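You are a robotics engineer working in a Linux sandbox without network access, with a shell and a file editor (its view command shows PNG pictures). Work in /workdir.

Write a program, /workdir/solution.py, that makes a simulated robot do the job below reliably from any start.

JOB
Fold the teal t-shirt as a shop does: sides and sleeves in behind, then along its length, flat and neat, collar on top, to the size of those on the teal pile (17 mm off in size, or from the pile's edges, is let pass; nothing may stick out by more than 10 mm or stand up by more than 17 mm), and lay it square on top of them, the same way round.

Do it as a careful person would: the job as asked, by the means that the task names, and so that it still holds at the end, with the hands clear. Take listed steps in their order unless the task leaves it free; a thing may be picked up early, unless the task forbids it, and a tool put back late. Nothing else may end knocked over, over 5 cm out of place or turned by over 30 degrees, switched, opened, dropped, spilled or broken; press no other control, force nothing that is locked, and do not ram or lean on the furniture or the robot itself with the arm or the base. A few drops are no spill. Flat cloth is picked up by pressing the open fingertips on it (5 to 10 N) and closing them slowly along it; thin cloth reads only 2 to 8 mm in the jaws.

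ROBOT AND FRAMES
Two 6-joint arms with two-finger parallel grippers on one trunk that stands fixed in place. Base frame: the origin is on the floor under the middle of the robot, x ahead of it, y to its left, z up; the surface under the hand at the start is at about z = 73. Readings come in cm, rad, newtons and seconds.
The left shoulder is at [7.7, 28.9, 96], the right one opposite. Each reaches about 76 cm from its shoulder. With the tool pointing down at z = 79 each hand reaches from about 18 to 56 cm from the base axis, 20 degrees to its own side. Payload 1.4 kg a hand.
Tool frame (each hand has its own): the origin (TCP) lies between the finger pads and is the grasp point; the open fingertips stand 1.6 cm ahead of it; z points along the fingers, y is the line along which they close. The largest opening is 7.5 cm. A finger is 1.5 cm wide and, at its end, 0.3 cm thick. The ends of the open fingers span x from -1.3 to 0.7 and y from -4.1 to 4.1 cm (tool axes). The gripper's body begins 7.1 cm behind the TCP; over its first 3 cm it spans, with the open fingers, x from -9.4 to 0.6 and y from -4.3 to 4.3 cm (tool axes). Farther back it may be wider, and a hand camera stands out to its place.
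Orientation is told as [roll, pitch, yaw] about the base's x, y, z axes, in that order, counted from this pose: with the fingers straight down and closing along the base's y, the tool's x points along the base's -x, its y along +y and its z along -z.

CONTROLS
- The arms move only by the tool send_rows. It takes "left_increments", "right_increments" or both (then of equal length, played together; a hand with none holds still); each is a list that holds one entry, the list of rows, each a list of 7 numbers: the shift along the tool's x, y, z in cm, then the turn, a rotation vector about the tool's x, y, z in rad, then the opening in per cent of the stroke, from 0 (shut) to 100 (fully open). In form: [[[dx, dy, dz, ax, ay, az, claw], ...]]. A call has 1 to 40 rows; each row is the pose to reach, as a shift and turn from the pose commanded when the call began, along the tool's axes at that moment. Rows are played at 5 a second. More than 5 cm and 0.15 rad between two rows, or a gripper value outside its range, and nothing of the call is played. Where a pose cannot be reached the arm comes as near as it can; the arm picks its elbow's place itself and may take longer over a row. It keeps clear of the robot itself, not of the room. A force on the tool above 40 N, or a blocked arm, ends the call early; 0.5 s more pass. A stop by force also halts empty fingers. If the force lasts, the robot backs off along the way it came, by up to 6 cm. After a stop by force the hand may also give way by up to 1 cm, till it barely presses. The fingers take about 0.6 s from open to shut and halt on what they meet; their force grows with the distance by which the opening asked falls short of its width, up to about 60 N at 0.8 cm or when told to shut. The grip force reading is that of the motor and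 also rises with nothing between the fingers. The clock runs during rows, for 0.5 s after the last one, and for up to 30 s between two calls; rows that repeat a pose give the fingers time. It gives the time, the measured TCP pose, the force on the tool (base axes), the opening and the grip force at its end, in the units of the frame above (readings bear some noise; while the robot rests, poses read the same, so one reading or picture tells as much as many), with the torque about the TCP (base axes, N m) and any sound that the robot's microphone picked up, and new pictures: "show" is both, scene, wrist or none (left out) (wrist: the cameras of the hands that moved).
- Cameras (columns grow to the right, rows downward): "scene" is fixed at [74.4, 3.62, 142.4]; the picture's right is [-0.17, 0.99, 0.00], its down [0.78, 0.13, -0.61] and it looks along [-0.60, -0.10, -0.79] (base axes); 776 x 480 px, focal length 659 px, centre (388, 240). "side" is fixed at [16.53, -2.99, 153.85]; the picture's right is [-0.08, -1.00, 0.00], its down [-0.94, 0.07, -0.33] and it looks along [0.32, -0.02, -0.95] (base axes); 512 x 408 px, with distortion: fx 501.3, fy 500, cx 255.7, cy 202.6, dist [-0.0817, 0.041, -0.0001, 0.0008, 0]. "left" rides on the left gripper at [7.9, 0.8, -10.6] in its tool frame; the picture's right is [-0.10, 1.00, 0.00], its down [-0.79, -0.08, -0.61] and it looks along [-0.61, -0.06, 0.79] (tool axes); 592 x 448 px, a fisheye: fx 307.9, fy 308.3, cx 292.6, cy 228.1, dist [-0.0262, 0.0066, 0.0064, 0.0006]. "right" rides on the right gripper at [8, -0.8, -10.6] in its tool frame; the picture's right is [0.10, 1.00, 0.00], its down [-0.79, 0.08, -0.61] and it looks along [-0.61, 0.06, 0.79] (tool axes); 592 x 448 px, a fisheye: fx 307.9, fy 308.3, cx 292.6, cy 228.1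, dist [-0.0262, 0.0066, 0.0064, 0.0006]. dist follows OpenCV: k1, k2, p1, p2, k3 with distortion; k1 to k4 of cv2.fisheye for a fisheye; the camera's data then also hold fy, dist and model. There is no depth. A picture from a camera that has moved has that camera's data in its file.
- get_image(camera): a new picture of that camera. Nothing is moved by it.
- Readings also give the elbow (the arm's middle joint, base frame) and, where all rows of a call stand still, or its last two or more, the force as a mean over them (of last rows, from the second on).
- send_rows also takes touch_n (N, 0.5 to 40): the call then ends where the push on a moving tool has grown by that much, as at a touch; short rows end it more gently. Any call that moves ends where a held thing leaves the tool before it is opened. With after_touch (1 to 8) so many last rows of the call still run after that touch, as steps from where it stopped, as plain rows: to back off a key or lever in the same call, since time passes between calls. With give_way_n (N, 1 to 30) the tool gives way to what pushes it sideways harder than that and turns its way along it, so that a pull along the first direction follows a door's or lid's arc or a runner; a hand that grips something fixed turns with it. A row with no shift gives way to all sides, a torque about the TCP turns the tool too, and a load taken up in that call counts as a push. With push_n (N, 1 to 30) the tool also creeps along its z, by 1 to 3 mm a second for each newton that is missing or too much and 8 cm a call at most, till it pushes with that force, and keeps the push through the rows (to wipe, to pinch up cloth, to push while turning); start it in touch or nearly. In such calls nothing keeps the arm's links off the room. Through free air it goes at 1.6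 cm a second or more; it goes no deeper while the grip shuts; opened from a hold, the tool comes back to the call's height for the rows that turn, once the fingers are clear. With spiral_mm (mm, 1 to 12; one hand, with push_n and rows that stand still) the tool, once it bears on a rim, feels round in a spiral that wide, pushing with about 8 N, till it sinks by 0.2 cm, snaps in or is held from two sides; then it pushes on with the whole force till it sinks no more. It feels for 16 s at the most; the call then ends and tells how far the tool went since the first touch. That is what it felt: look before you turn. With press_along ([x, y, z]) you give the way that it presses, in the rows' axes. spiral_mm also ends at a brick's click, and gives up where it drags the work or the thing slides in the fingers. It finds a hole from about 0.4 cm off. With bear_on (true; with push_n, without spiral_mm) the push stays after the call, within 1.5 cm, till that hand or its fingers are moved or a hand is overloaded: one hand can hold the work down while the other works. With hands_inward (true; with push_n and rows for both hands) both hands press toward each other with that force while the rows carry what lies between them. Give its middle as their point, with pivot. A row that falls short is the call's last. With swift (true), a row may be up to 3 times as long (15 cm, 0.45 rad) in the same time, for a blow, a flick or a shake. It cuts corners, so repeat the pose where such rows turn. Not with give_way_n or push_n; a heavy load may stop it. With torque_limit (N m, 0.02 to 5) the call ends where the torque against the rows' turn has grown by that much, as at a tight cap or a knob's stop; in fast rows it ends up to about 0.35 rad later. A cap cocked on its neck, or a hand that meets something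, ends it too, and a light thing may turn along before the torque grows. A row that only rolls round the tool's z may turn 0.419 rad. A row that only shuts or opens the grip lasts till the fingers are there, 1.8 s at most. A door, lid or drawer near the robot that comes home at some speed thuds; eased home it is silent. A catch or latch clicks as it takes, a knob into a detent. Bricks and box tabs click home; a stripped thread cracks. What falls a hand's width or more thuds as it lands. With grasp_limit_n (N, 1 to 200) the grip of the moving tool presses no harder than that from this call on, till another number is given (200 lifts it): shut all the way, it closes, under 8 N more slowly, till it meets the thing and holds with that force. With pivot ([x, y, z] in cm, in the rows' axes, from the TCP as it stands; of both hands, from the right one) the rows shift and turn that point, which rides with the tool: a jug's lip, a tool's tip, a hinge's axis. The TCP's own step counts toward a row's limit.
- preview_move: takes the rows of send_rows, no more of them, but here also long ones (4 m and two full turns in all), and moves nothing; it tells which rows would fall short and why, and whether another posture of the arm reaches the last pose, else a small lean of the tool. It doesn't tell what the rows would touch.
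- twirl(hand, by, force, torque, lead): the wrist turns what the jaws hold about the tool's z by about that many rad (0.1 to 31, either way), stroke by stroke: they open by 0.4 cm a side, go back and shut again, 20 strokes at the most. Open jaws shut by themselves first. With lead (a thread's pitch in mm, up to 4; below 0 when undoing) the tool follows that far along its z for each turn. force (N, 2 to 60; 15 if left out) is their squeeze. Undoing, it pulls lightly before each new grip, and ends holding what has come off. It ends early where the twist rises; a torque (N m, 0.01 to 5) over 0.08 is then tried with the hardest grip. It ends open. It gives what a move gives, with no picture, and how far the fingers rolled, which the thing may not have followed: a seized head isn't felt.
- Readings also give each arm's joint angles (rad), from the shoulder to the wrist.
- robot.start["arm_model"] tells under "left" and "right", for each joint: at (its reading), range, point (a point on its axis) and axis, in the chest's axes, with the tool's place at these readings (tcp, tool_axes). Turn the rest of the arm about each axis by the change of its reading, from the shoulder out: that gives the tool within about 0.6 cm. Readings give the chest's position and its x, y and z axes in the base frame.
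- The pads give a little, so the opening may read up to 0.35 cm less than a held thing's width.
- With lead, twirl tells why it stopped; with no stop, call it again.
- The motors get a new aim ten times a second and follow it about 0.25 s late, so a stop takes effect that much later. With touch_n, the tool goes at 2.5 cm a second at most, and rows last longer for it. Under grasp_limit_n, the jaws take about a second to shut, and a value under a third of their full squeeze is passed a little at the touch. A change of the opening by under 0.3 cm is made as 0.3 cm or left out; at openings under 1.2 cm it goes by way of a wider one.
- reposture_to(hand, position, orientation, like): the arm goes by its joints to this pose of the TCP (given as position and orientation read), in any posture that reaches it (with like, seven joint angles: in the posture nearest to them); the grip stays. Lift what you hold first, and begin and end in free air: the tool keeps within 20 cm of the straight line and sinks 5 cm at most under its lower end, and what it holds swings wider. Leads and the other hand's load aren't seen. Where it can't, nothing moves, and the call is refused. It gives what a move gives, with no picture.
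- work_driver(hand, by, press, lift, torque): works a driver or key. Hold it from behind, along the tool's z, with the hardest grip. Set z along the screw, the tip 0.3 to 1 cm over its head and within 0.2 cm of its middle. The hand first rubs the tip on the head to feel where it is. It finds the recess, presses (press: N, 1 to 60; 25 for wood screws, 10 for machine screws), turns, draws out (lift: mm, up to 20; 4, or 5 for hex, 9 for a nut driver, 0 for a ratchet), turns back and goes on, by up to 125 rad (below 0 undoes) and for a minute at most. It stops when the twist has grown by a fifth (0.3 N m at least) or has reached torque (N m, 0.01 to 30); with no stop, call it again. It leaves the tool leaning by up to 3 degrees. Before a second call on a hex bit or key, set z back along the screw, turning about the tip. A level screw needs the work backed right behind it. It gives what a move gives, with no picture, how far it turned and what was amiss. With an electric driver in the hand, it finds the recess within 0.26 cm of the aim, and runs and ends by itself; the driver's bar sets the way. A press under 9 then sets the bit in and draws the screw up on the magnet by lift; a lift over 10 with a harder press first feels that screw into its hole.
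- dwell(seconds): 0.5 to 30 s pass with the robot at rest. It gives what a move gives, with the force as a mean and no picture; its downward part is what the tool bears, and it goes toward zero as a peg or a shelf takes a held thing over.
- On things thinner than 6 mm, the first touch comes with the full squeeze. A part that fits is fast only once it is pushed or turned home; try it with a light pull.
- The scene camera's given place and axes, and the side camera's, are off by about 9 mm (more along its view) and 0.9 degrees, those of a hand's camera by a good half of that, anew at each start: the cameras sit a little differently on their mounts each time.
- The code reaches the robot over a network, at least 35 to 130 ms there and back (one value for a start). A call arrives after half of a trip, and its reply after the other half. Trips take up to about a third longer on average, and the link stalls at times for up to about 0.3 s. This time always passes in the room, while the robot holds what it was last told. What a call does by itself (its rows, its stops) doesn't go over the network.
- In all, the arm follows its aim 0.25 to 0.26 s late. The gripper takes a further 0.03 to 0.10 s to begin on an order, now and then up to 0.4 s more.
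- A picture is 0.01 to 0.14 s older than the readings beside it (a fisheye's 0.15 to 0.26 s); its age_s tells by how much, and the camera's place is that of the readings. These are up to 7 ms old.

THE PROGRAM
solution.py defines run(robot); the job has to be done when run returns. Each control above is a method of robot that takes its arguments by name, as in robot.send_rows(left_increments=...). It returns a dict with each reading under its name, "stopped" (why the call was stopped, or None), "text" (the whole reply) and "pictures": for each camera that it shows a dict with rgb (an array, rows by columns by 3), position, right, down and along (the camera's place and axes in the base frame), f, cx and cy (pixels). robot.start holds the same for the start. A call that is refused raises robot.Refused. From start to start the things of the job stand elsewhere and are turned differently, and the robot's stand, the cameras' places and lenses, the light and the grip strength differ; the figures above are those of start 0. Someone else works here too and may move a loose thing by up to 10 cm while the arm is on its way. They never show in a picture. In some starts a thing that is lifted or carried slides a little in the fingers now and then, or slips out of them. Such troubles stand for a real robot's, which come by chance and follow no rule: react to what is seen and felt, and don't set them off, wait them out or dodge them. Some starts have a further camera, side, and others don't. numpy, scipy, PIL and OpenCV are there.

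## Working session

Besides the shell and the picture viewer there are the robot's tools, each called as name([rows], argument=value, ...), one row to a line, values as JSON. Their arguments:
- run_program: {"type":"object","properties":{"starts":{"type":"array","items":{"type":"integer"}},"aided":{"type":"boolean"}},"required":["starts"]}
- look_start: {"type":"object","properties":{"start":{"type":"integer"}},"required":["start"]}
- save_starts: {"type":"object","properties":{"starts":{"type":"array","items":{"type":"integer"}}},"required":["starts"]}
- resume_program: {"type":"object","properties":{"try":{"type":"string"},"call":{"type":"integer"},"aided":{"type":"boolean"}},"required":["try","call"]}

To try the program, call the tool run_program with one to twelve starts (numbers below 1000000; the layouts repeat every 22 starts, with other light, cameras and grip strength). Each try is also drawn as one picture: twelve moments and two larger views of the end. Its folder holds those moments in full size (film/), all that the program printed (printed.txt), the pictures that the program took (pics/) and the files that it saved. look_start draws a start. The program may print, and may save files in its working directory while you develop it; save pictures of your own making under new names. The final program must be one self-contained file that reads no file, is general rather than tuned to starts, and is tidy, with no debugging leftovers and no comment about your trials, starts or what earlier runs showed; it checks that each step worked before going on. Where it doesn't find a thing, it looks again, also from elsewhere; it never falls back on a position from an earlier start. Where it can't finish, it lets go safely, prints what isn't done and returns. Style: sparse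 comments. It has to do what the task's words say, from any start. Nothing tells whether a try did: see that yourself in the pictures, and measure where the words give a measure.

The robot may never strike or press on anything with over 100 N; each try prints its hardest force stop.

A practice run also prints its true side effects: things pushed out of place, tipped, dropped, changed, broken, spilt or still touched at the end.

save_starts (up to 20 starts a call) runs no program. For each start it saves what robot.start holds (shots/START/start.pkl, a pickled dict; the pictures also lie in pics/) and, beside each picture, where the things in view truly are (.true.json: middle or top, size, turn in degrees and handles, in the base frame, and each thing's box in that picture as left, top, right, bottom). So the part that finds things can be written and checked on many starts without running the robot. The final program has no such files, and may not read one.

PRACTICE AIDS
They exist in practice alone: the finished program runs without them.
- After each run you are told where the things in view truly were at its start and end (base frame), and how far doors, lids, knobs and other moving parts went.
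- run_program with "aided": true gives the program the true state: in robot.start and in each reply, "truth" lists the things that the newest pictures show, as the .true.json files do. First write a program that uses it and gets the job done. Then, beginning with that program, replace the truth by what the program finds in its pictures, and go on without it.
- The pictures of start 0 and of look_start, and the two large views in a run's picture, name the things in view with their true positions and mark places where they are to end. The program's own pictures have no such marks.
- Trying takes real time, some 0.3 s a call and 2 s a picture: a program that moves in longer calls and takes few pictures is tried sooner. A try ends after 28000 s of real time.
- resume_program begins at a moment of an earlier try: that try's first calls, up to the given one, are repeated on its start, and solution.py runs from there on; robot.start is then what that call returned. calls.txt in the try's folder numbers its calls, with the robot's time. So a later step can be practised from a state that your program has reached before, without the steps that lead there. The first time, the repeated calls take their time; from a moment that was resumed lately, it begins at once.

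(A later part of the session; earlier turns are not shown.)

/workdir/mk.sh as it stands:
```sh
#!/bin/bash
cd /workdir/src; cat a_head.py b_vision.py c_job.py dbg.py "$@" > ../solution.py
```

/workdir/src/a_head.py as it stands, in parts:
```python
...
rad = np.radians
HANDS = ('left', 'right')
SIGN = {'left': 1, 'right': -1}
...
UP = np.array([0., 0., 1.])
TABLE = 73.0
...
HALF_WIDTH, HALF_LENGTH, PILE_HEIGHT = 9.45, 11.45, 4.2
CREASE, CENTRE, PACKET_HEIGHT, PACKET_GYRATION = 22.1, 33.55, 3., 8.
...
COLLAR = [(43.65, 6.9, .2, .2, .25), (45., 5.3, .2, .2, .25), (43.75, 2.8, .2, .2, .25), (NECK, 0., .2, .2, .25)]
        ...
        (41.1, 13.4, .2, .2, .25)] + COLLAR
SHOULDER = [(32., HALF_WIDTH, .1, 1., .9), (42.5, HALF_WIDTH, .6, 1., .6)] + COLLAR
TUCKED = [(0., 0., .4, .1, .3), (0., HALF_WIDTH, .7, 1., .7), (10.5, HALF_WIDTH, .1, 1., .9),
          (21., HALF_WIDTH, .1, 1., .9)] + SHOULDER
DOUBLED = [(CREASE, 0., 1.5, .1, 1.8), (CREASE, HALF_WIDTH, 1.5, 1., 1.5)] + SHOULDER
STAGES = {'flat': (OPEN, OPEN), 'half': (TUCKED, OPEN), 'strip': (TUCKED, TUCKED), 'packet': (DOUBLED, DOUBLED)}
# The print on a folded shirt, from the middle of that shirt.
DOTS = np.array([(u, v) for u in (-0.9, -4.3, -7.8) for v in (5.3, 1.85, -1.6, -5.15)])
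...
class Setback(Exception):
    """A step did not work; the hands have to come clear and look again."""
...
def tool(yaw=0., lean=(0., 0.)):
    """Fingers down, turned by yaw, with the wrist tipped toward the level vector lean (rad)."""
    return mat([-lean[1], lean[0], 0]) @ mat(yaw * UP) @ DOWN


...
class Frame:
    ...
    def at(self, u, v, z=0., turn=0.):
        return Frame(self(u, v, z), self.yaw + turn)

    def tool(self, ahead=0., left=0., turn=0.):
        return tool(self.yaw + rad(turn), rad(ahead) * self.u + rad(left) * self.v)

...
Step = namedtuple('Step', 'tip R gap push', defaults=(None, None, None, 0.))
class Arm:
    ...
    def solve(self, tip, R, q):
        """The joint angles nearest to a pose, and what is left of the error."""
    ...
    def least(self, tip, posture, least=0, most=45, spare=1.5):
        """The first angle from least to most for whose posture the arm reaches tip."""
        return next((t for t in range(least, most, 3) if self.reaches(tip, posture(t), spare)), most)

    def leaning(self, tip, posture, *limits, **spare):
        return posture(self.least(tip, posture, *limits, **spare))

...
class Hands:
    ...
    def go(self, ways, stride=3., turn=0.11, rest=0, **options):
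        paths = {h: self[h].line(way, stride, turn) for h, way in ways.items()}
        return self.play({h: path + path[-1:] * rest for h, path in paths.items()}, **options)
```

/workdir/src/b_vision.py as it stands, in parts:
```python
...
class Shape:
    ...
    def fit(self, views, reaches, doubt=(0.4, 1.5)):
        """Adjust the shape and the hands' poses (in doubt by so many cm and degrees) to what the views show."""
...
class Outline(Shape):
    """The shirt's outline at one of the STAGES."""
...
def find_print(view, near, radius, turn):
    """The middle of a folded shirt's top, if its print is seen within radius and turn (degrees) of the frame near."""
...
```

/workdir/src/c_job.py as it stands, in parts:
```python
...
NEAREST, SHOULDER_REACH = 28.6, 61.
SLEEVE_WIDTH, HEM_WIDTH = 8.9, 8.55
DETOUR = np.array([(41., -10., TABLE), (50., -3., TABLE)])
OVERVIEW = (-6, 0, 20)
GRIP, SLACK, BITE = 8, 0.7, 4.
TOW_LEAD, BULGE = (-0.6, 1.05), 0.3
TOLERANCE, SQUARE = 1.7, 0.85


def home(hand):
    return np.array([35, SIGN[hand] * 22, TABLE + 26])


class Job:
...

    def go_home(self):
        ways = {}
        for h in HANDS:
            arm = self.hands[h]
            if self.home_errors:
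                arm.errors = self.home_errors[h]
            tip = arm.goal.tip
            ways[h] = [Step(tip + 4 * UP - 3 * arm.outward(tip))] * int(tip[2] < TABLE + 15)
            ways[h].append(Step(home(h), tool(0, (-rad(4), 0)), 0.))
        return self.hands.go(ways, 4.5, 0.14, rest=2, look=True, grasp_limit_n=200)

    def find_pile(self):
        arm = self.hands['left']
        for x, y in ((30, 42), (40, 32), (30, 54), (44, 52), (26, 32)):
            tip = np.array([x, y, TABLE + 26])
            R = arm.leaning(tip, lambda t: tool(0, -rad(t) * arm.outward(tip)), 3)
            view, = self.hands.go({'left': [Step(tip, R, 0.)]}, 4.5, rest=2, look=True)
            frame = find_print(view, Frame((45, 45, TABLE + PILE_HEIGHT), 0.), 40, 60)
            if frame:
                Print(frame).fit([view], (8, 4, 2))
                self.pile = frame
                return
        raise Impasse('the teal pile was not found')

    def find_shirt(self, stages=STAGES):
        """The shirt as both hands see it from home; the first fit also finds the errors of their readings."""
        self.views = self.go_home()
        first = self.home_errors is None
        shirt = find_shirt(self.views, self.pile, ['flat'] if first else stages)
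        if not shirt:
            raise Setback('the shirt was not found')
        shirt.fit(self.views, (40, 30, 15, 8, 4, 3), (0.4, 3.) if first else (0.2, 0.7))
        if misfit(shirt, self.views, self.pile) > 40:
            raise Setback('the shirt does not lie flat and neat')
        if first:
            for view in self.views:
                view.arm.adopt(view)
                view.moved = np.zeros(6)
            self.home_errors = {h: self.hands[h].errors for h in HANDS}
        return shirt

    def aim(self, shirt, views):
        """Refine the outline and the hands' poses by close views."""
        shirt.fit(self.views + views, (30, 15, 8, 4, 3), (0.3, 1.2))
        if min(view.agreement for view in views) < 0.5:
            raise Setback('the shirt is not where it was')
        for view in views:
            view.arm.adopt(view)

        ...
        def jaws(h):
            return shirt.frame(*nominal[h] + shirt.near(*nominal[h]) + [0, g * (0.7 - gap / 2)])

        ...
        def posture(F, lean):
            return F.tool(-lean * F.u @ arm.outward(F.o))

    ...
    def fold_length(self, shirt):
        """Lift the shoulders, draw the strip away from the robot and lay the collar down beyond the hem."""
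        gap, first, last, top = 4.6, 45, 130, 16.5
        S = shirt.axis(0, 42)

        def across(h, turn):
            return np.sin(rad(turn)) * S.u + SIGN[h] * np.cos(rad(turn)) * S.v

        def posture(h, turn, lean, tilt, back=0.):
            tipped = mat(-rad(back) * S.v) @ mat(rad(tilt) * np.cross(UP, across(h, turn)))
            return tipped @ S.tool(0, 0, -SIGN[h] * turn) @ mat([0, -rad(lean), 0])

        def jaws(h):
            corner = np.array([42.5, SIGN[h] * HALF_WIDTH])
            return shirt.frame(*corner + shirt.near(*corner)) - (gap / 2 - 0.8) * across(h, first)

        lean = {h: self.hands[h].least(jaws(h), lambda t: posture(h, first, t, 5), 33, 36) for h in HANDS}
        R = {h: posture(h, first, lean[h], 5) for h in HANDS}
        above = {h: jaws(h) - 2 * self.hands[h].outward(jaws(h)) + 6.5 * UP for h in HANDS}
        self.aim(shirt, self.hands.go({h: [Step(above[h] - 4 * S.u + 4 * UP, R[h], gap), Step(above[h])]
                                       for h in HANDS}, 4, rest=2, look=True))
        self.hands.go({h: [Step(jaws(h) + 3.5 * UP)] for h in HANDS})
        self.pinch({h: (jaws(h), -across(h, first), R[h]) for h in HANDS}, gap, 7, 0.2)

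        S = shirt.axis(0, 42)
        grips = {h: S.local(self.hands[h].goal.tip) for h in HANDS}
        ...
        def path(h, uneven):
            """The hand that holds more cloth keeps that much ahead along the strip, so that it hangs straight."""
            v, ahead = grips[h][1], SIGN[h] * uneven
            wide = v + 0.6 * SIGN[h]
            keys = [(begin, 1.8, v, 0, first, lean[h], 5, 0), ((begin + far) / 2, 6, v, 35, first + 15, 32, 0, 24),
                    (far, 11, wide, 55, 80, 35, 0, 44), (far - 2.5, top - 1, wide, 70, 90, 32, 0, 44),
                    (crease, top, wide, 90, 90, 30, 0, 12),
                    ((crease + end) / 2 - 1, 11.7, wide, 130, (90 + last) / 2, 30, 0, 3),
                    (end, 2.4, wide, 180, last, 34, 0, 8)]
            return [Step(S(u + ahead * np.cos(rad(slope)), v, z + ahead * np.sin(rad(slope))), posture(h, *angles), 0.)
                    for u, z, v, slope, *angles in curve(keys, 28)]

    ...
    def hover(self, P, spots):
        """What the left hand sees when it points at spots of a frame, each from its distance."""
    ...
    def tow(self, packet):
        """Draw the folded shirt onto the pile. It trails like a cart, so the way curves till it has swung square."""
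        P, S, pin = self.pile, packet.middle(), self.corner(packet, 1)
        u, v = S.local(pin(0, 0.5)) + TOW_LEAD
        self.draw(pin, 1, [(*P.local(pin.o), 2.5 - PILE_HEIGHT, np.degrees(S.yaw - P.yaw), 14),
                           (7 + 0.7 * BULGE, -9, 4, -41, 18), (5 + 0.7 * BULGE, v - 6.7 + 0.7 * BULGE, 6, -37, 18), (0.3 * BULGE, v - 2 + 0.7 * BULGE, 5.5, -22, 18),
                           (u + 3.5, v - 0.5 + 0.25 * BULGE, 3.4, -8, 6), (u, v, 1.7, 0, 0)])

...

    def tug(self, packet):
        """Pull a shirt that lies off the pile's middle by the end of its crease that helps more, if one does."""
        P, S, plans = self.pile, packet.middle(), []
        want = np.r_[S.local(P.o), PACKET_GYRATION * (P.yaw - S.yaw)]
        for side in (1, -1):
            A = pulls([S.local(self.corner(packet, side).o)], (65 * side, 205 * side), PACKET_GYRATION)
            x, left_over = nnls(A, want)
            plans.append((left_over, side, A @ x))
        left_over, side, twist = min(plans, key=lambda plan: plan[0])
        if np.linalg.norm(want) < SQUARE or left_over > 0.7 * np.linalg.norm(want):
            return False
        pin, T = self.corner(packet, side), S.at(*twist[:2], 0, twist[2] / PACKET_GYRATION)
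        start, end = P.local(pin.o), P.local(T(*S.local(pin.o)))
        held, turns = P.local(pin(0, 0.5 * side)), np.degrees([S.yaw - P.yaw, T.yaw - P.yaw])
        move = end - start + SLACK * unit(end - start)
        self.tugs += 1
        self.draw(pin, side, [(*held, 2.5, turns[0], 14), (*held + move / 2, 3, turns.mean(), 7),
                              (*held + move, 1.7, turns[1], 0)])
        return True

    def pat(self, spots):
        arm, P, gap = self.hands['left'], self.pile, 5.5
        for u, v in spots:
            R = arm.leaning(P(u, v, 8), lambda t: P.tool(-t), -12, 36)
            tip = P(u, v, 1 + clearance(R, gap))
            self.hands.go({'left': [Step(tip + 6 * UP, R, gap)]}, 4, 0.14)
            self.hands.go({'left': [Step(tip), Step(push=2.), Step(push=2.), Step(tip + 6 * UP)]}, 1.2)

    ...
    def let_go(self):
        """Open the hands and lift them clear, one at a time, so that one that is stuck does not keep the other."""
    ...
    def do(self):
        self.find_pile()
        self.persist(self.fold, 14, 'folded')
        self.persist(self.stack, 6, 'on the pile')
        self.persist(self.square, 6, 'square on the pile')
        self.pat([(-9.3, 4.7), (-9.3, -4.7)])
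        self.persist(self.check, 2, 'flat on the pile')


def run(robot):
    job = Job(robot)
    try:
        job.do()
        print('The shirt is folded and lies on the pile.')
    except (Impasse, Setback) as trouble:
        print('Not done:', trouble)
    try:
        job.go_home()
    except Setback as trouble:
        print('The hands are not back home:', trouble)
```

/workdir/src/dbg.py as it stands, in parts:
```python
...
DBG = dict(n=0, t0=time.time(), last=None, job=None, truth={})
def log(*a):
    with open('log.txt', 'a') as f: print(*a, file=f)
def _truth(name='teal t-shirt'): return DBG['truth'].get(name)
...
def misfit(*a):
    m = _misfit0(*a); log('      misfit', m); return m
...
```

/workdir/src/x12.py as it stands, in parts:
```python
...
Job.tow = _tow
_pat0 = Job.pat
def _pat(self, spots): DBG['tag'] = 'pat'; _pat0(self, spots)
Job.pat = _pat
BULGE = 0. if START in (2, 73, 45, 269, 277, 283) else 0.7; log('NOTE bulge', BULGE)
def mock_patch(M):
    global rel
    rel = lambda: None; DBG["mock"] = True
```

```bash
cd /workdir && cp src/a_head.py dev/a_head_036.py && cp src/c_job.py dev/c_job_036.py && python3 - <<'E'
def rep(a,b):
    global s
    assert s.count(a)==1,(s.count(a),a); s=s.replace(a,b)
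p='/workdir/src/a_head.py'; s=open(p).read()
a=s.index("SHOULDER = ["); b=s.index("STAGES =")
s=s[:a]+"""TUCKED = [(0., 0., .4, .1, .3), (0., HALF_WIDTH, .7, 1., .7), (10.5, HALF_WIDTH, .1, 1., .9),
          (21., HALF_WIDTH, .1, 1., .9), (32., HALF_WIDTH, .1, 1., .9), (42.5, HALF_WIDTH, .6, 1., .6)] + COLLAR
DOUBLED = [(CREASE, 0., 1.5, .1, 1.8), (CREASE, HALF_WIDTH, 1.5, 1., 1.5), (32., HALF_WIDTH, .1, 1., 1.3),
           (42.5, HALF_WIDTH, .6, 1., 1.2)] + COLLAR
"""+s[b:]
open(p,'w').write(s)

p='/workdir/src/c_job.py'; s=open(p).read()
rep("SLEEVE_WIDTH, HEM_WIDTH = 8.9, 8.55","SLEEVE_WIDTH, HEM_WIDTH = 8.65, 8.55")
rep("TOW_LEAD, BULGE = (-0.6, 1.05), 0.3\n","TOW_LEAD = (-0.6, 1.05)\n")
rep("""OVERVIEW = (-6, 0, 20)
""","""LOOKOUTS = ((35, 22, 26), (42, 17, 28), (31, 29, 29))
OVERVIEW = (-6, 0, 20)
""")
rep("""def home(hand):
    return np.array([35, SIGN[hand] * 22, TABLE + 26])
""","""def home(hand, lookout=LOOKOUTS[0]):
    return np.multiply(lookout, [1, SIGN[hand], 1]) + TABLE * UP
""")
rep("def go_home(self):","def go_home(self, lookout=LOOKOUTS[0]):")
rep("Step(home(h), tool","Step(home(h, lookout), tool")
a=s.index("        self.views = self.go_home()\n"); b=s.index("        if first:\n")
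s=s[:a]+"""        first = self.home_errors is None
        for lookout in LOOKOUTS:
            self.views = self.go_home(lookout)
            shirt = find_shirt(self.views, self.pile, ['flat'] if first else stages)
            if shirt:
                shirt.fit(self.views, (40, 30, 15, 8, 4, 3), (0.4, 3.) if first else (0.2, 0.7))
                if misfit(shirt, self.views, self.pile) < 40:
                    break
        else:
            raise Setback('it does not lie flat and neat' if shirt else 'it was not found')
"""+s[b:]
rep("""        if min(view.agreement for view in views) < 0.5:
            raise Setback('the shirt is not where it was')""","""        if min(view.agreement for view in views) < 0.4:
            raise Setback('it is not where it was seen')""")
rep("gap, first, last, top = 4.6, 45, 130, 16.5","gap, first, last, lean, top = 4.6, 47, 128, 36, 16.5")
rep("""        lean = {h: self.hands[h].least(jaws(h), lambda t: posture(h, first, t, 5), 33, 36) for h in HANDS}
        R = {h: posture(h, first, lean[h], 5) for h in HANDS}""","""        R = {h: posture(h, first, lean, 5) for h in HANDS}""")
rep("first, lean[h], 5, 0)","first, lean, 5, 0)")
rep("(end, 2.4, wide, 180, last, 34, 0, 8)","(end, 2.4, wide, 180, last, lean, 0, 8)")
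rep("""                           (7 + 0.7 * BULGE, -9, 4, -41, 18), (5 + 0.7 * BULGE, v - 6.7 + 0.7 * BULGE, 6, -37, 18), (0.3 * BULGE, v - 2 + 0.7 * BULGE, 5.5, -22, 18),
                           (u + 3.5, v - 0.5 + 0.25 * BULGE, 3.4, -8, 6), (u, v, 1.7, 0, 0)])""","""                           (7, -9, 4, -41, 18), (5, v - 6.7, 6, -37, 18), (0, v - 2, 5.5, -22, 18),
                           (u + 3.5, v - 0.5, 3.4, -8, 6), (u, v, 1.7, 0, 0)])""")
a=s.index("        arm = self.hands['left']\n        arm.errors = self.overview_errors\n"); b=s.index("    def tug(")
s=s[:a]+"""        arm = self.hands['left']
        for spot in (OVERVIEW, (-4, -4, 22)):
            arm.errors = self.overview_errors
            view, = self.hover(self.pile, [spot])
            arm.errors = self.pile_errors
            top = find_print(view, self.pile.at(0, 0, PACKET_HEIGHT), 14, 45)
            packet = top and Outline('packet', top.at(-CENTRE, 0, -PACKET_HEIGHT))
            if packet and packet.fit([view], (15, 8, 4, 3), (0.01, 0.03)) and view.agreement > 0.5:
                return packet
        raise Setback('its print and outline are not seen there')

"""+s[b:]
rep("""        for u, v in spots:
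            R = arm.leaning(P(u, v, 8), lambda t: P.tool(-t), -12, 36)""","""        for u, v, turn in spots:
            R = arm.leaning(P(u, v, 8), lambda t: P.tool(-t, 0, turn), -12, 36)""")
rep("[(-9.3, 4.7), (-9.3, -4.7)]","[(-9.3, -4.7, 0), (-9.3, 4.7, 0)]")
rep("""    except (Impasse, Setback) as trouble:
        print('Not done:', trouble)
""","""    except Exception as trouble:
        job.let_go()
        print('Not done:', trouble if isinstance(trouble, Impasse) else f'the job broke off ({trouble})')
""")
open(p,'w').write(s)
p='/workdir/src/x12.py'; s=open(p).read()
a=s.index("_pat0 = Job.pat"); b=s.index("def mock_patch")
s=s[:a]+"""_pat0 = Job.pat
def _pat(self, spots):
    DBG['tag'] = 'pat'
    extra = [(-3, 5.5, 45), (-3, -5.5, -45), (6, -6, 45), (4, 5.5, -45)]
    for spot in spots + extra:
        _pat0(self, [spot]); self.hands.go({'left': [Step()]}, look=True); log('NOTE pat', spot, 'top', round(_truth()['top_z'] - 77.2, 1))
Job.pat = _pat
"""+s[b:]
open('/workdir/src/x13.py','w').write(s)
E
./mk.sh x13.py; python3 dev/mock2.py q 0 3 4 8 9 10 11 12 17 18 19 2>&1 | cut -c1-150 | grep -v -e '^GRIP' -e '^WAY' -e '^PLACED' -e '^NOTE' -e '^TUG' -e 'stand 0.[6-9]'
```

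```text
The shirt is folded and lies on the pile.
== 0 #103 go_home t=235.2
The shirt is folded and lies on the pile.
== 3 #103 go_home t=236.4
#6 fold_side t=19.4 gap 1.3 at 15/18 stand 1.3 swift elbow 37
#11 pinch t=26.4 gap 0.8 at 1/2 stand 2.0 swift elbow 41
The shirt is folded and lies on the pile.
== 4 #108 go_home t=251.4
#9 fold_side t=27.6 gap 1.0 at 15/18 stand 1.3 swift elbow 35
#14 pinch t=34.6 gap 0.5 at 1/2 stand 2.0 swift elbow 41
The shirt is folded and lies on the pile.
== 8 #103 go_home t=235.6
The shirt is folded and lies on the pile.
== 9 #104 go_home t=238.2
The shirt is folded and lies on the pile.
== 10 #104 go_home t=240.6
#68 draw t=164.0 gap 52.7 at 0/12 stand 15.7 elbow 26
#76 draw t=180.6 gap 52.7 at 0/12 stand 15.7 elbow 25
#84 draw t=197.2 gap 52.7 at 0/12 stand 15.7 elbow 25
The shirt is folded and lies on the pile.
== 11 #104 go_home t=238.0
#97 pat t=222.2 gap 51.4 at 0/12 stand 15.7 swift elbow 32
#100 pat t=229.2 gap 51.6 at 0/12 stand 15.7 swift elbow 29
The shirt is folded and lies on the pile.
== 12 #104 go_home t=238.2
#19 pinch t=44.2 gap 4.9 at 0/3 stand 0.5 elbow 43
The shirt is folded and lies on the pile.
== 17 #104 go_home t=240.8
#43 slide t=104.2 gap 13.8 at 11/17 stand 12.6 elbow 29
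#44 slide t=108.2 gap 17.8 at 0/17 stand 15.7 elbow 31
The shirt is folded and lies on the pile.
== 18 #104 go_home t=237.6
#43 slide t=102.8 gap 14.2 at 11/16 stand 12.6 elbow 30
#50 survey t=120.0 gap 51.7 at 1/2 stand 15.7 swift elbow 41 lean 6
#68 draw t=161.6 gap 52.3 at 0/12 stand 15.7 elbow 30
#76 draw t=178.2 gap 52.3 at 0/12 stand 15.7 elbow 30
#84 draw t=194.8 gap 52.3 at 0/12 stand 15.7 elbow 30
The shirt is folded and lies on the pile.
== 19 #104 go_home t=239.0
```

```bash
cd /workdir && cat > dev/t49.py <<'E'
exec(open('/workdir/dev/off.py').read())
J=at('036_2',2); H=J.hands
for h in HANDS:
    H[h].shift,H[h].twist=np.zeros(3),np.zeros(6)
    for l in LOOKOUTS+((40,17,26),(31,28,25)):
        q,e=H[h].solve(home(h,l),tool(0,(-rad(4),0)),H[h].at); print(h,l,round(e,2),np.degrees(q).round(0))
E
python3 dev/t49.py
```

```text
left (35, 22, 26) 0.0 [14. 13. 84. 80. 91. 14.]
left (42, 17, 28) 0.27 [18. 29. 56. 86. 91. 18.]
left (31, 29, 29) 0.0 [ 2.  3. 88. 85. 90.  2.]
left (40, 17, 26) 0.0 [19. 29. 62. 86. 91. 19.]
left (31, 28, 25) 0.0 [ 4.  2. 98. 76. 90.  4.]
right (35, 22, 26) 0.0 [14. 13. 84. 80. 91. 14.]
right (42, 17, 28) 0.27 [18. 29. 56. 86. 91. 18.]
right (31, 29, 29) 0.0 [ 2.  3. 88. 85. 90.  2.]
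right (40, 17, 26) 0.0 [19. 29. 62. 86. 91. 19.]
right (31, 28, 25) 0.0 [ 4.  2. 98. 76. 90.  4.]
```

```bash
cd /workdir && sed -i 's/^LOOKOUTS = .*/LOOKOUTS = ((35, 22, 26), (40, 16, 24), (31, 29, 27))/' src/c_job.py && ./mk.sh x13.py && python3 dev/mock2.py q 7 2>&1 | head -2
```

```text
The shirt is folded and lies on the pile.
== 7 #104 go_home t=235.0
```

run_program(starts=[286,289,290,292,293,295,296,297,298,301,302,306], aided=true)

```text
start 286: the program ran to its end; ended at 222 s after 82 calls; force stops 0; side effects: none; picture: runs/037_start286/film.png
truly, at the start (base frame, cm): teal t-shirt middle [48.6, -5.9, 73.2], its own corners (two of the hem, then the upper outer ends) [[23.1, -18.7, 73.2], [28.3, 14.2, 73.2], [63.9, 17.2, 73.3], [56.0, -32.6, 73.3]], the middle of its top edge [68.6, -9.1, 73.2], 100% lying open; folded teal t-shirt middle [43.7, 36.8, 76.1], turned -108.0 degrees; folded teal t-shirt middle [44.3, 35.9, 74.0], turned -111.0 degrees
truly, at the end (base frame, cm): teal t-shirt middle [42.3, 35.7, 78.3], its own corners (two of the hem, then the upper outer ends) [[49.8, 31.6, 78.0], [48.8, 29.0, 78.1], [42.9, 36.1, 79.1], [42.9, 37.2, 78.0]], the middle of its top edge [53.0, 31.5, 77.9], 29% lying open; folded teal t-shirt middle [43.7, 36.8, 76.1], turned -108.0 degrees; folded teal t-shirt middle [44.3, 35.9, 74.0], turned -111.0 degrees
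Not done: the shirt lies on the pile, but an edge is 26 mm off

start 289: the program ran to its end; ended at 244 s after 86 calls; force stops 0; side effects: none; picture: runs/037_start289/film.png
truly, at the start (base frame, cm): teal t-shirt middle [46.7, -8.5, 73.2], its own corners (two of the hem, then the upper outer ends) [[31.1, -32.4, 73.2], [19.0, -1.4, 73.2], [48.2, 19.2, 73.3], [66.5, -27.8, 73.3]], the middle of its top edge [65.6, -1.1, 73.2], 100% lying open; folded teal t-shirt middle [32.0, 32.0, 76.1], turned -82.0 degrees; folded teal t-shirt middle [33.3, 31.8, 74.0], turned -85.0 degrees
truly, at the end (base frame, cm): teal t-shirt middle [30.1, 32.0, 78.4], its own corners (two of the hem, then the upper outer ends) [[38.3, 35.8, 78.3], [37.8, 30.6, 78.0], [31.0, 31.3, 77.6], [28.0, 32.0, 77.7]], the middle of its top edge [41.8, 34.8, 78.0], 29% lying open; folded teal t-shirt middle [32.0, 32.0, 76.1], turned -82.0 degrees; folded teal t-shirt middle [33.3, 31.8, 74.0], turned -85.0 degrees
The shirt is folded and lies on the pile.

start 290: the program ran to its end; ended at 240 s after 86 calls; force stops 0; side effects: none; picture: runs/037_start290/film.png
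truly, at the start (base frame, cm): teal t-shirt middle [43.4, 9.3, 73.2], its own corners (two of the hem, then the upper outer ends) [[17.3, -2.2, 73.2], [24.2, 30.3, 73.2], [59.8, 31.6, 73.3], [49.4, -17.8, 73.3]], the middle of its top edge [63.2, 5.1, 73.2], 100% lying open
truly, at the end (base frame, cm): teal t-shirt middle [39.5, 58.1, 78.2], its own corners (two of the hem, then the upper outer ends) [[47.8, 60.0, 78.4], [49.4, 55.7, 78.1], [41.6, 54.7, 78.7], [36.6, 61.0, 79.2]], the middle of its top edge [50.5, 61.2, 78.3], 30% lying open
Not done: the shirt lies on the pile, but an edge is 30 mm off

start 292: the program ran to its end; ended at 241 s after 92 calls; force stops 0; side effects: none; picture: runs/037_start292/film.png
truly, at the start (base frame, cm): teal t-shirt middle [50.6, 0.9, 73.2], its own corners (two of the hem, then the upper outer ends) [[25.8, -13.2, 73.2], [29.3, 19.9, 73.2], [64.7, 24.8, 73.3], [59.4, -25.4, 73.3]], the middle of its top edge [70.8, -1.2, 73.2], 100% lying open; folded teal t-shirt middle [46.9, 41.3, 76.1], turned -78.0 degrees; folded teal t-shirt middle [48.3, 41.4, 74.0], turned -80.0 degrees
truly, at the end (base frame, cm): teal t-shirt middle [44.8, 39.8, 78.3], its own corners (two of the hem, then the upper outer ends) [[54.0, 38.8, 78.1], [52.3, 29.9, 78.7], [48.5, 43.7, 78.1], [45.2, 42.3, 78.1]], the middle of its top edge [55.8, 41.0, 77.7], 29% lying open; folded teal t-shirt middle [46.9, 41.3, 76.1], turned -78.0 degrees; folded teal t-shirt middle [48.3, 41.4, 74.0], turned -80.0 degrees
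Not done: the shirt lies on the pile, but an edge is 31 mm off

start 293: the program ran to its end; ended at 226 s after 81 calls; force stops 0; side effects: none; picture: runs/037_start293/film.png
truly, at the start (base frame, cm): teal t-shirt middle [55.1, 2.7, 73.2], its own corners (two of the hem, then the upper outer ends) [[32.5, -14.7, 73.2], [31.4, 18.6, 73.2], [65.8, 28.3, 73.3], [67.4, -22.1, 73.3]], the middle of its top edge [75.4, 3.4, 73.2], 100% lying open; folded teal t-shirt middle [48.6, 40.3, 76.1], turned -72.0 degrees; folded teal t-shirt middle [49.9, 40.2, 74.0], turned -75.0 degrees
truly, at the end (base frame, cm): teal t-shirt middle [46.2, 39.2, 78.2], its own corners (two of the hem, then the upper outer ends) [[53.8, 43.3, 78.1], [55.5, 37.8, 78.0], [47.5, 41.2, 78.7], [47.0, 40.5, 77.6]], the middle of its top edge [57.7, 41.9, 77.3], 30% lying open; folded teal t-shirt middle [48.5, 40.3, 76.1], turned -72.0 degrees; folded teal t-shirt middle [49.9, 40.2, 74.0], turned -75.0 degrees
The shirt is folded and lies on the pile.

start 295: the program ran to its end; ended at 269 s after 101 calls; force stops 0; side effects: none; picture: runs/037_start295/film.png
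truly, at the start (base frame, cm): teal t-shirt middle [47.3, 10.7, 73.2], its own corners (two of the hem, then the upper outer ends) [[24.4, -6.3, 73.2], [23.9, 27.0, 73.2], [58.4, 36.1, 73.3], [59.2, -14.3, 73.3]], the middle of its top edge [67.6, 11.0, 73.2], 100% lying open; folded teal t-shirt middle [30.8, 44.9, 76.1], turned -85.0 degrees; folded teal t-shirt middle [32.2, 44.5, 74.0], turned -88.0 degrees
truly, at the end (base frame, cm): teal t-shirt middle [28.3, 44.4, 78.3], its own corners (two of the hem, then the upper outer ends) [[35.4, 45.1, 78.0], [35.7, 41.0, 78.1], [28.7, 39.5, 78.0], [26.0, 46.8, 78.1]], the middle of its top edge [41.0, 44.8, 77.3], 31% lying open; folded teal t-shirt middle [30.8, 44.9, 76.1], turned -85.0 degrees; folded teal t-shirt middle [32.2, 44.5, 74.0], turned -88.0 degrees
The shirt is folded and lies on the pile.

start 296: the program ran to its end; ended at 247 s after 90 calls; force stops 0; side effects: none; picture: runs/037_start296/film.png
truly, at the start (base frame, cm): teal t-shirt middle [42.4, 9.3, 73.2], its own corners (two of the hem, then the upper outer ends) [[16.7, -3.1, 73.2], [22.5, 29.7, 73.2], [58.1, 32.2, 73.3], [49.4, -17.5, 73.3]], the middle of its top edge [62.4, 5.8, 73.2], 100% lying open; folded teal t-shirt middle [40.6, 59.8, 76.1], turned -88.0 degrees; folded teal t-shirt middle [41.7, 59.1, 74.0], turned -91.0 degrees
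truly, at the end (base frame, cm): teal t-shirt middle [39.5, 58.7, 78.2], its own corners (two of the hem, then the upper outer ends) [[48.0, 60.1, 78.1], [48.2, 54.0, 78.1], [41.6, 55.7, 78.0], [39.3, 58.9, 77.6]], the middle of its top edge [51.3, 58.3, 77.3], 30% lying open
Not done: the shirt lies on the pile, but an edge is 26 mm off

start 297: the program ran to its end; ended at 226 s after 82 calls; force stops 0; side effects: none; picture: runs/037_start297/film.png
truly, at the start (base frame, cm): teal t-shirt middle [51.4, -2.6, 73.2], its own corners (two of the hem, then the upper outer ends) [[30.0, -21.4, 73.2], [26.8, 11.7, 73.2], [60.4, 23.6, 73.3], [65.3, -26.7, 73.3]], the middle of its top edge [71.6, -0.7, 73.2], 100% lying open
truly, at the end (base frame, cm): teal t-shirt middle [50.8, 46.0, 78.3], its own corners (two of the hem, then the upper outer ends) [[58.3, 50.2, 78.4], [59.1, 45.3, 78.0], [51.2, 47.7, 78.6], [48.7, 47.0, 77.6]], the middle of its top edge [62.5, 49.2, 77.3], 29% lying open; folded teal t-shirt middle [53.1, 46.6, 76.1], turned -75.0 degrees; folded teal t-shirt middle [54.5, 46.7, 74.0], turned -78.0 degrees
The shirt is folded and lies on the pile.

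start 298: the program ran to its end; ended at 223 s after 81 calls; force stops 0; side effects: none; picture: runs/037_start298/film.png
truly, at the start (base frame, cm): teal t-shirt middle [53.3, 9.3, 73.2], its own corners (two of the hem, then the upper outer ends) [[29.0, -5.6, 73.2], [31.5, 27.6, 73.2], [66.7, 33.6, 73.3], [62.9, -16.8, 73.3]], the middle of its top edge [73.5, 7.7, 73.2], 100% lying open; folded teal t-shirt middle [50.8, 46.6, 76.1], turned -71.0 degrees; folded teal t-shirt middle [52.1, 46.5, 74.0], turned -73.0 degrees
truly, at the end (base frame, cm): teal t-shirt middle [48.1, 45.7, 78.3], its own corners (two of the hem, then the upper outer ends) [[55.3, 49.5, 78.1], [56.2, 44.7, 78.0], [48.4, 44.8, 77.7], [46.3, 46.3, 77.7]], the middle of its top edge [59.5, 50.0, 77.3], 30% lying open; folded teal t-shirt middle [50.8, 46.6, 76.1], turned -71.0 degrees; folded teal t-shirt middle [52.1, 46.5, 74.0], turned -73.0 degrees
The shirt is folded and lies on the pile.

start 301: the program ran to its end; ended at 228 s after 81 calls; force stops 0; side effects: none; picture: runs/037_start301/film.png
truly, at the start (base frame, cm): teal t-shirt middle [43.4, -6.4, 73.2], its own corners (two of the hem, then the upper outer ends) [[19.3, -21.6, 73.2], [21.3, 11.6, 73.2], [56.5, 18.0, 73.3], [53.3, -32.3, 73.3]], the middle of its top edge [63.7, -7.7, 73.2], 100% lying open; folded teal t-shirt middle [49.0, 42.5, 76.1], turned -81.0 degrees; folded teal t-shirt middle [50.4, 42.5, 74.0], turned -84.0 degrees
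truly, at the end (base frame, cm): teal t-shirt middle [46.8, 42.4, 78.3], its own corners (two of the hem, then the upper outer ends) [[54.4, 44.1, 78.6], [54.8, 39.1, 78.1], [48.6, 44.6, 78.6], [46.2, 47.3, 78.3]], the middle of its top edge [58.5, 43.9, 77.3], 30% lying open; folded teal t-shirt middle [48.9, 42.6, 76.1], turned -81.0 degrees; folded teal t-shirt middle [50.4, 42.5, 74.0], turned -84.0 degrees
The shirt is folded and lies on the pile.

start 302: the program ran to its end; ended at 221 s after 82 calls; force stops 0; side effects: none; picture: runs/037_start302/film.png
truly, at the start (base frame, cm): teal t-shirt middle [44.4, -4.5, 73.2], its own corners (two of the hem, then the upper outer ends) [[22.0, -22.1, 73.2], [20.6, 11.2, 73.2], [54.8, 21.2, 73.3], [56.9, -29.2, 73.3]], the middle of its top edge [64.7, -3.6, 73.2], 100% lying open; folded teal t-shirt middle [34.5, 35.8, 76.1], turned -90.0 degrees; folded teal t-shirt middle [35.6, 34.9, 74.0], turned -93.0 degrees
truly, at the end (base frame, cm): teal t-shirt middle [31.8, 35.6, 78.3], its own corners (two of the hem, then the upper outer ends) [[40.1, 36.8, 78.1], [40.2, 32.9, 78.1], [33.8, 35.1, 77.6], [29.0, 40.3, 78.0]], the middle of its top edge [43.8, 34.6, 77.3], 29% lying open; folded teal t-shirt middle [34.5, 35.8, 76.1], turned -90.0 degrees; folded teal t-shirt middle [35.6, 34.9, 74.0], turned -93.0 degrees
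The shirt is folded and lies on the pile.

start 306: the program ran to its end; ended at 222 s after 83 calls; force stops 0; side effects: none; picture: runs/037_start306/film.png
truly, at the start (base frame, cm): teal t-shirt middle [51.7, -2.0, 73.2], its own corners (two of the hem, then the upper outer ends) [[30.6, -21.2, 73.2], [26.8, 11.9, 73.2], [60.3, 24.3, 73.3], [65.9, -25.8, 73.3]], the middle of its top edge [71.9, 0.2, 73.2], 100% lying open; folded teal t-shirt middle [37.5, 42.2, 76.1], turned -71.0 degrees; folded teal t-shirt middle [38.8, 42.1, 74.0], turned -73.0 degrees
truly, at the end (base frame, cm): teal t-shirt middle [35.7, 41.6, 78.3], its own corners (two of the hem, then the upper outer ends) [[42.6, 47.6, 78.1], [44.5, 41.3, 78.5], [36.9, 39.6, 77.7], [34.4, 42.6, 77.6]], the middle of its top edge [46.7, 45.9, 77.3], 29% lying open; folded teal t-shirt middle [37.5, 42.3, 76.1], turned -71.0 degrees; folded teal t-shirt middle [38.8, 42.1, 74.0], turned -73.0 degrees
The shirt is folded and lies on the pile.
```

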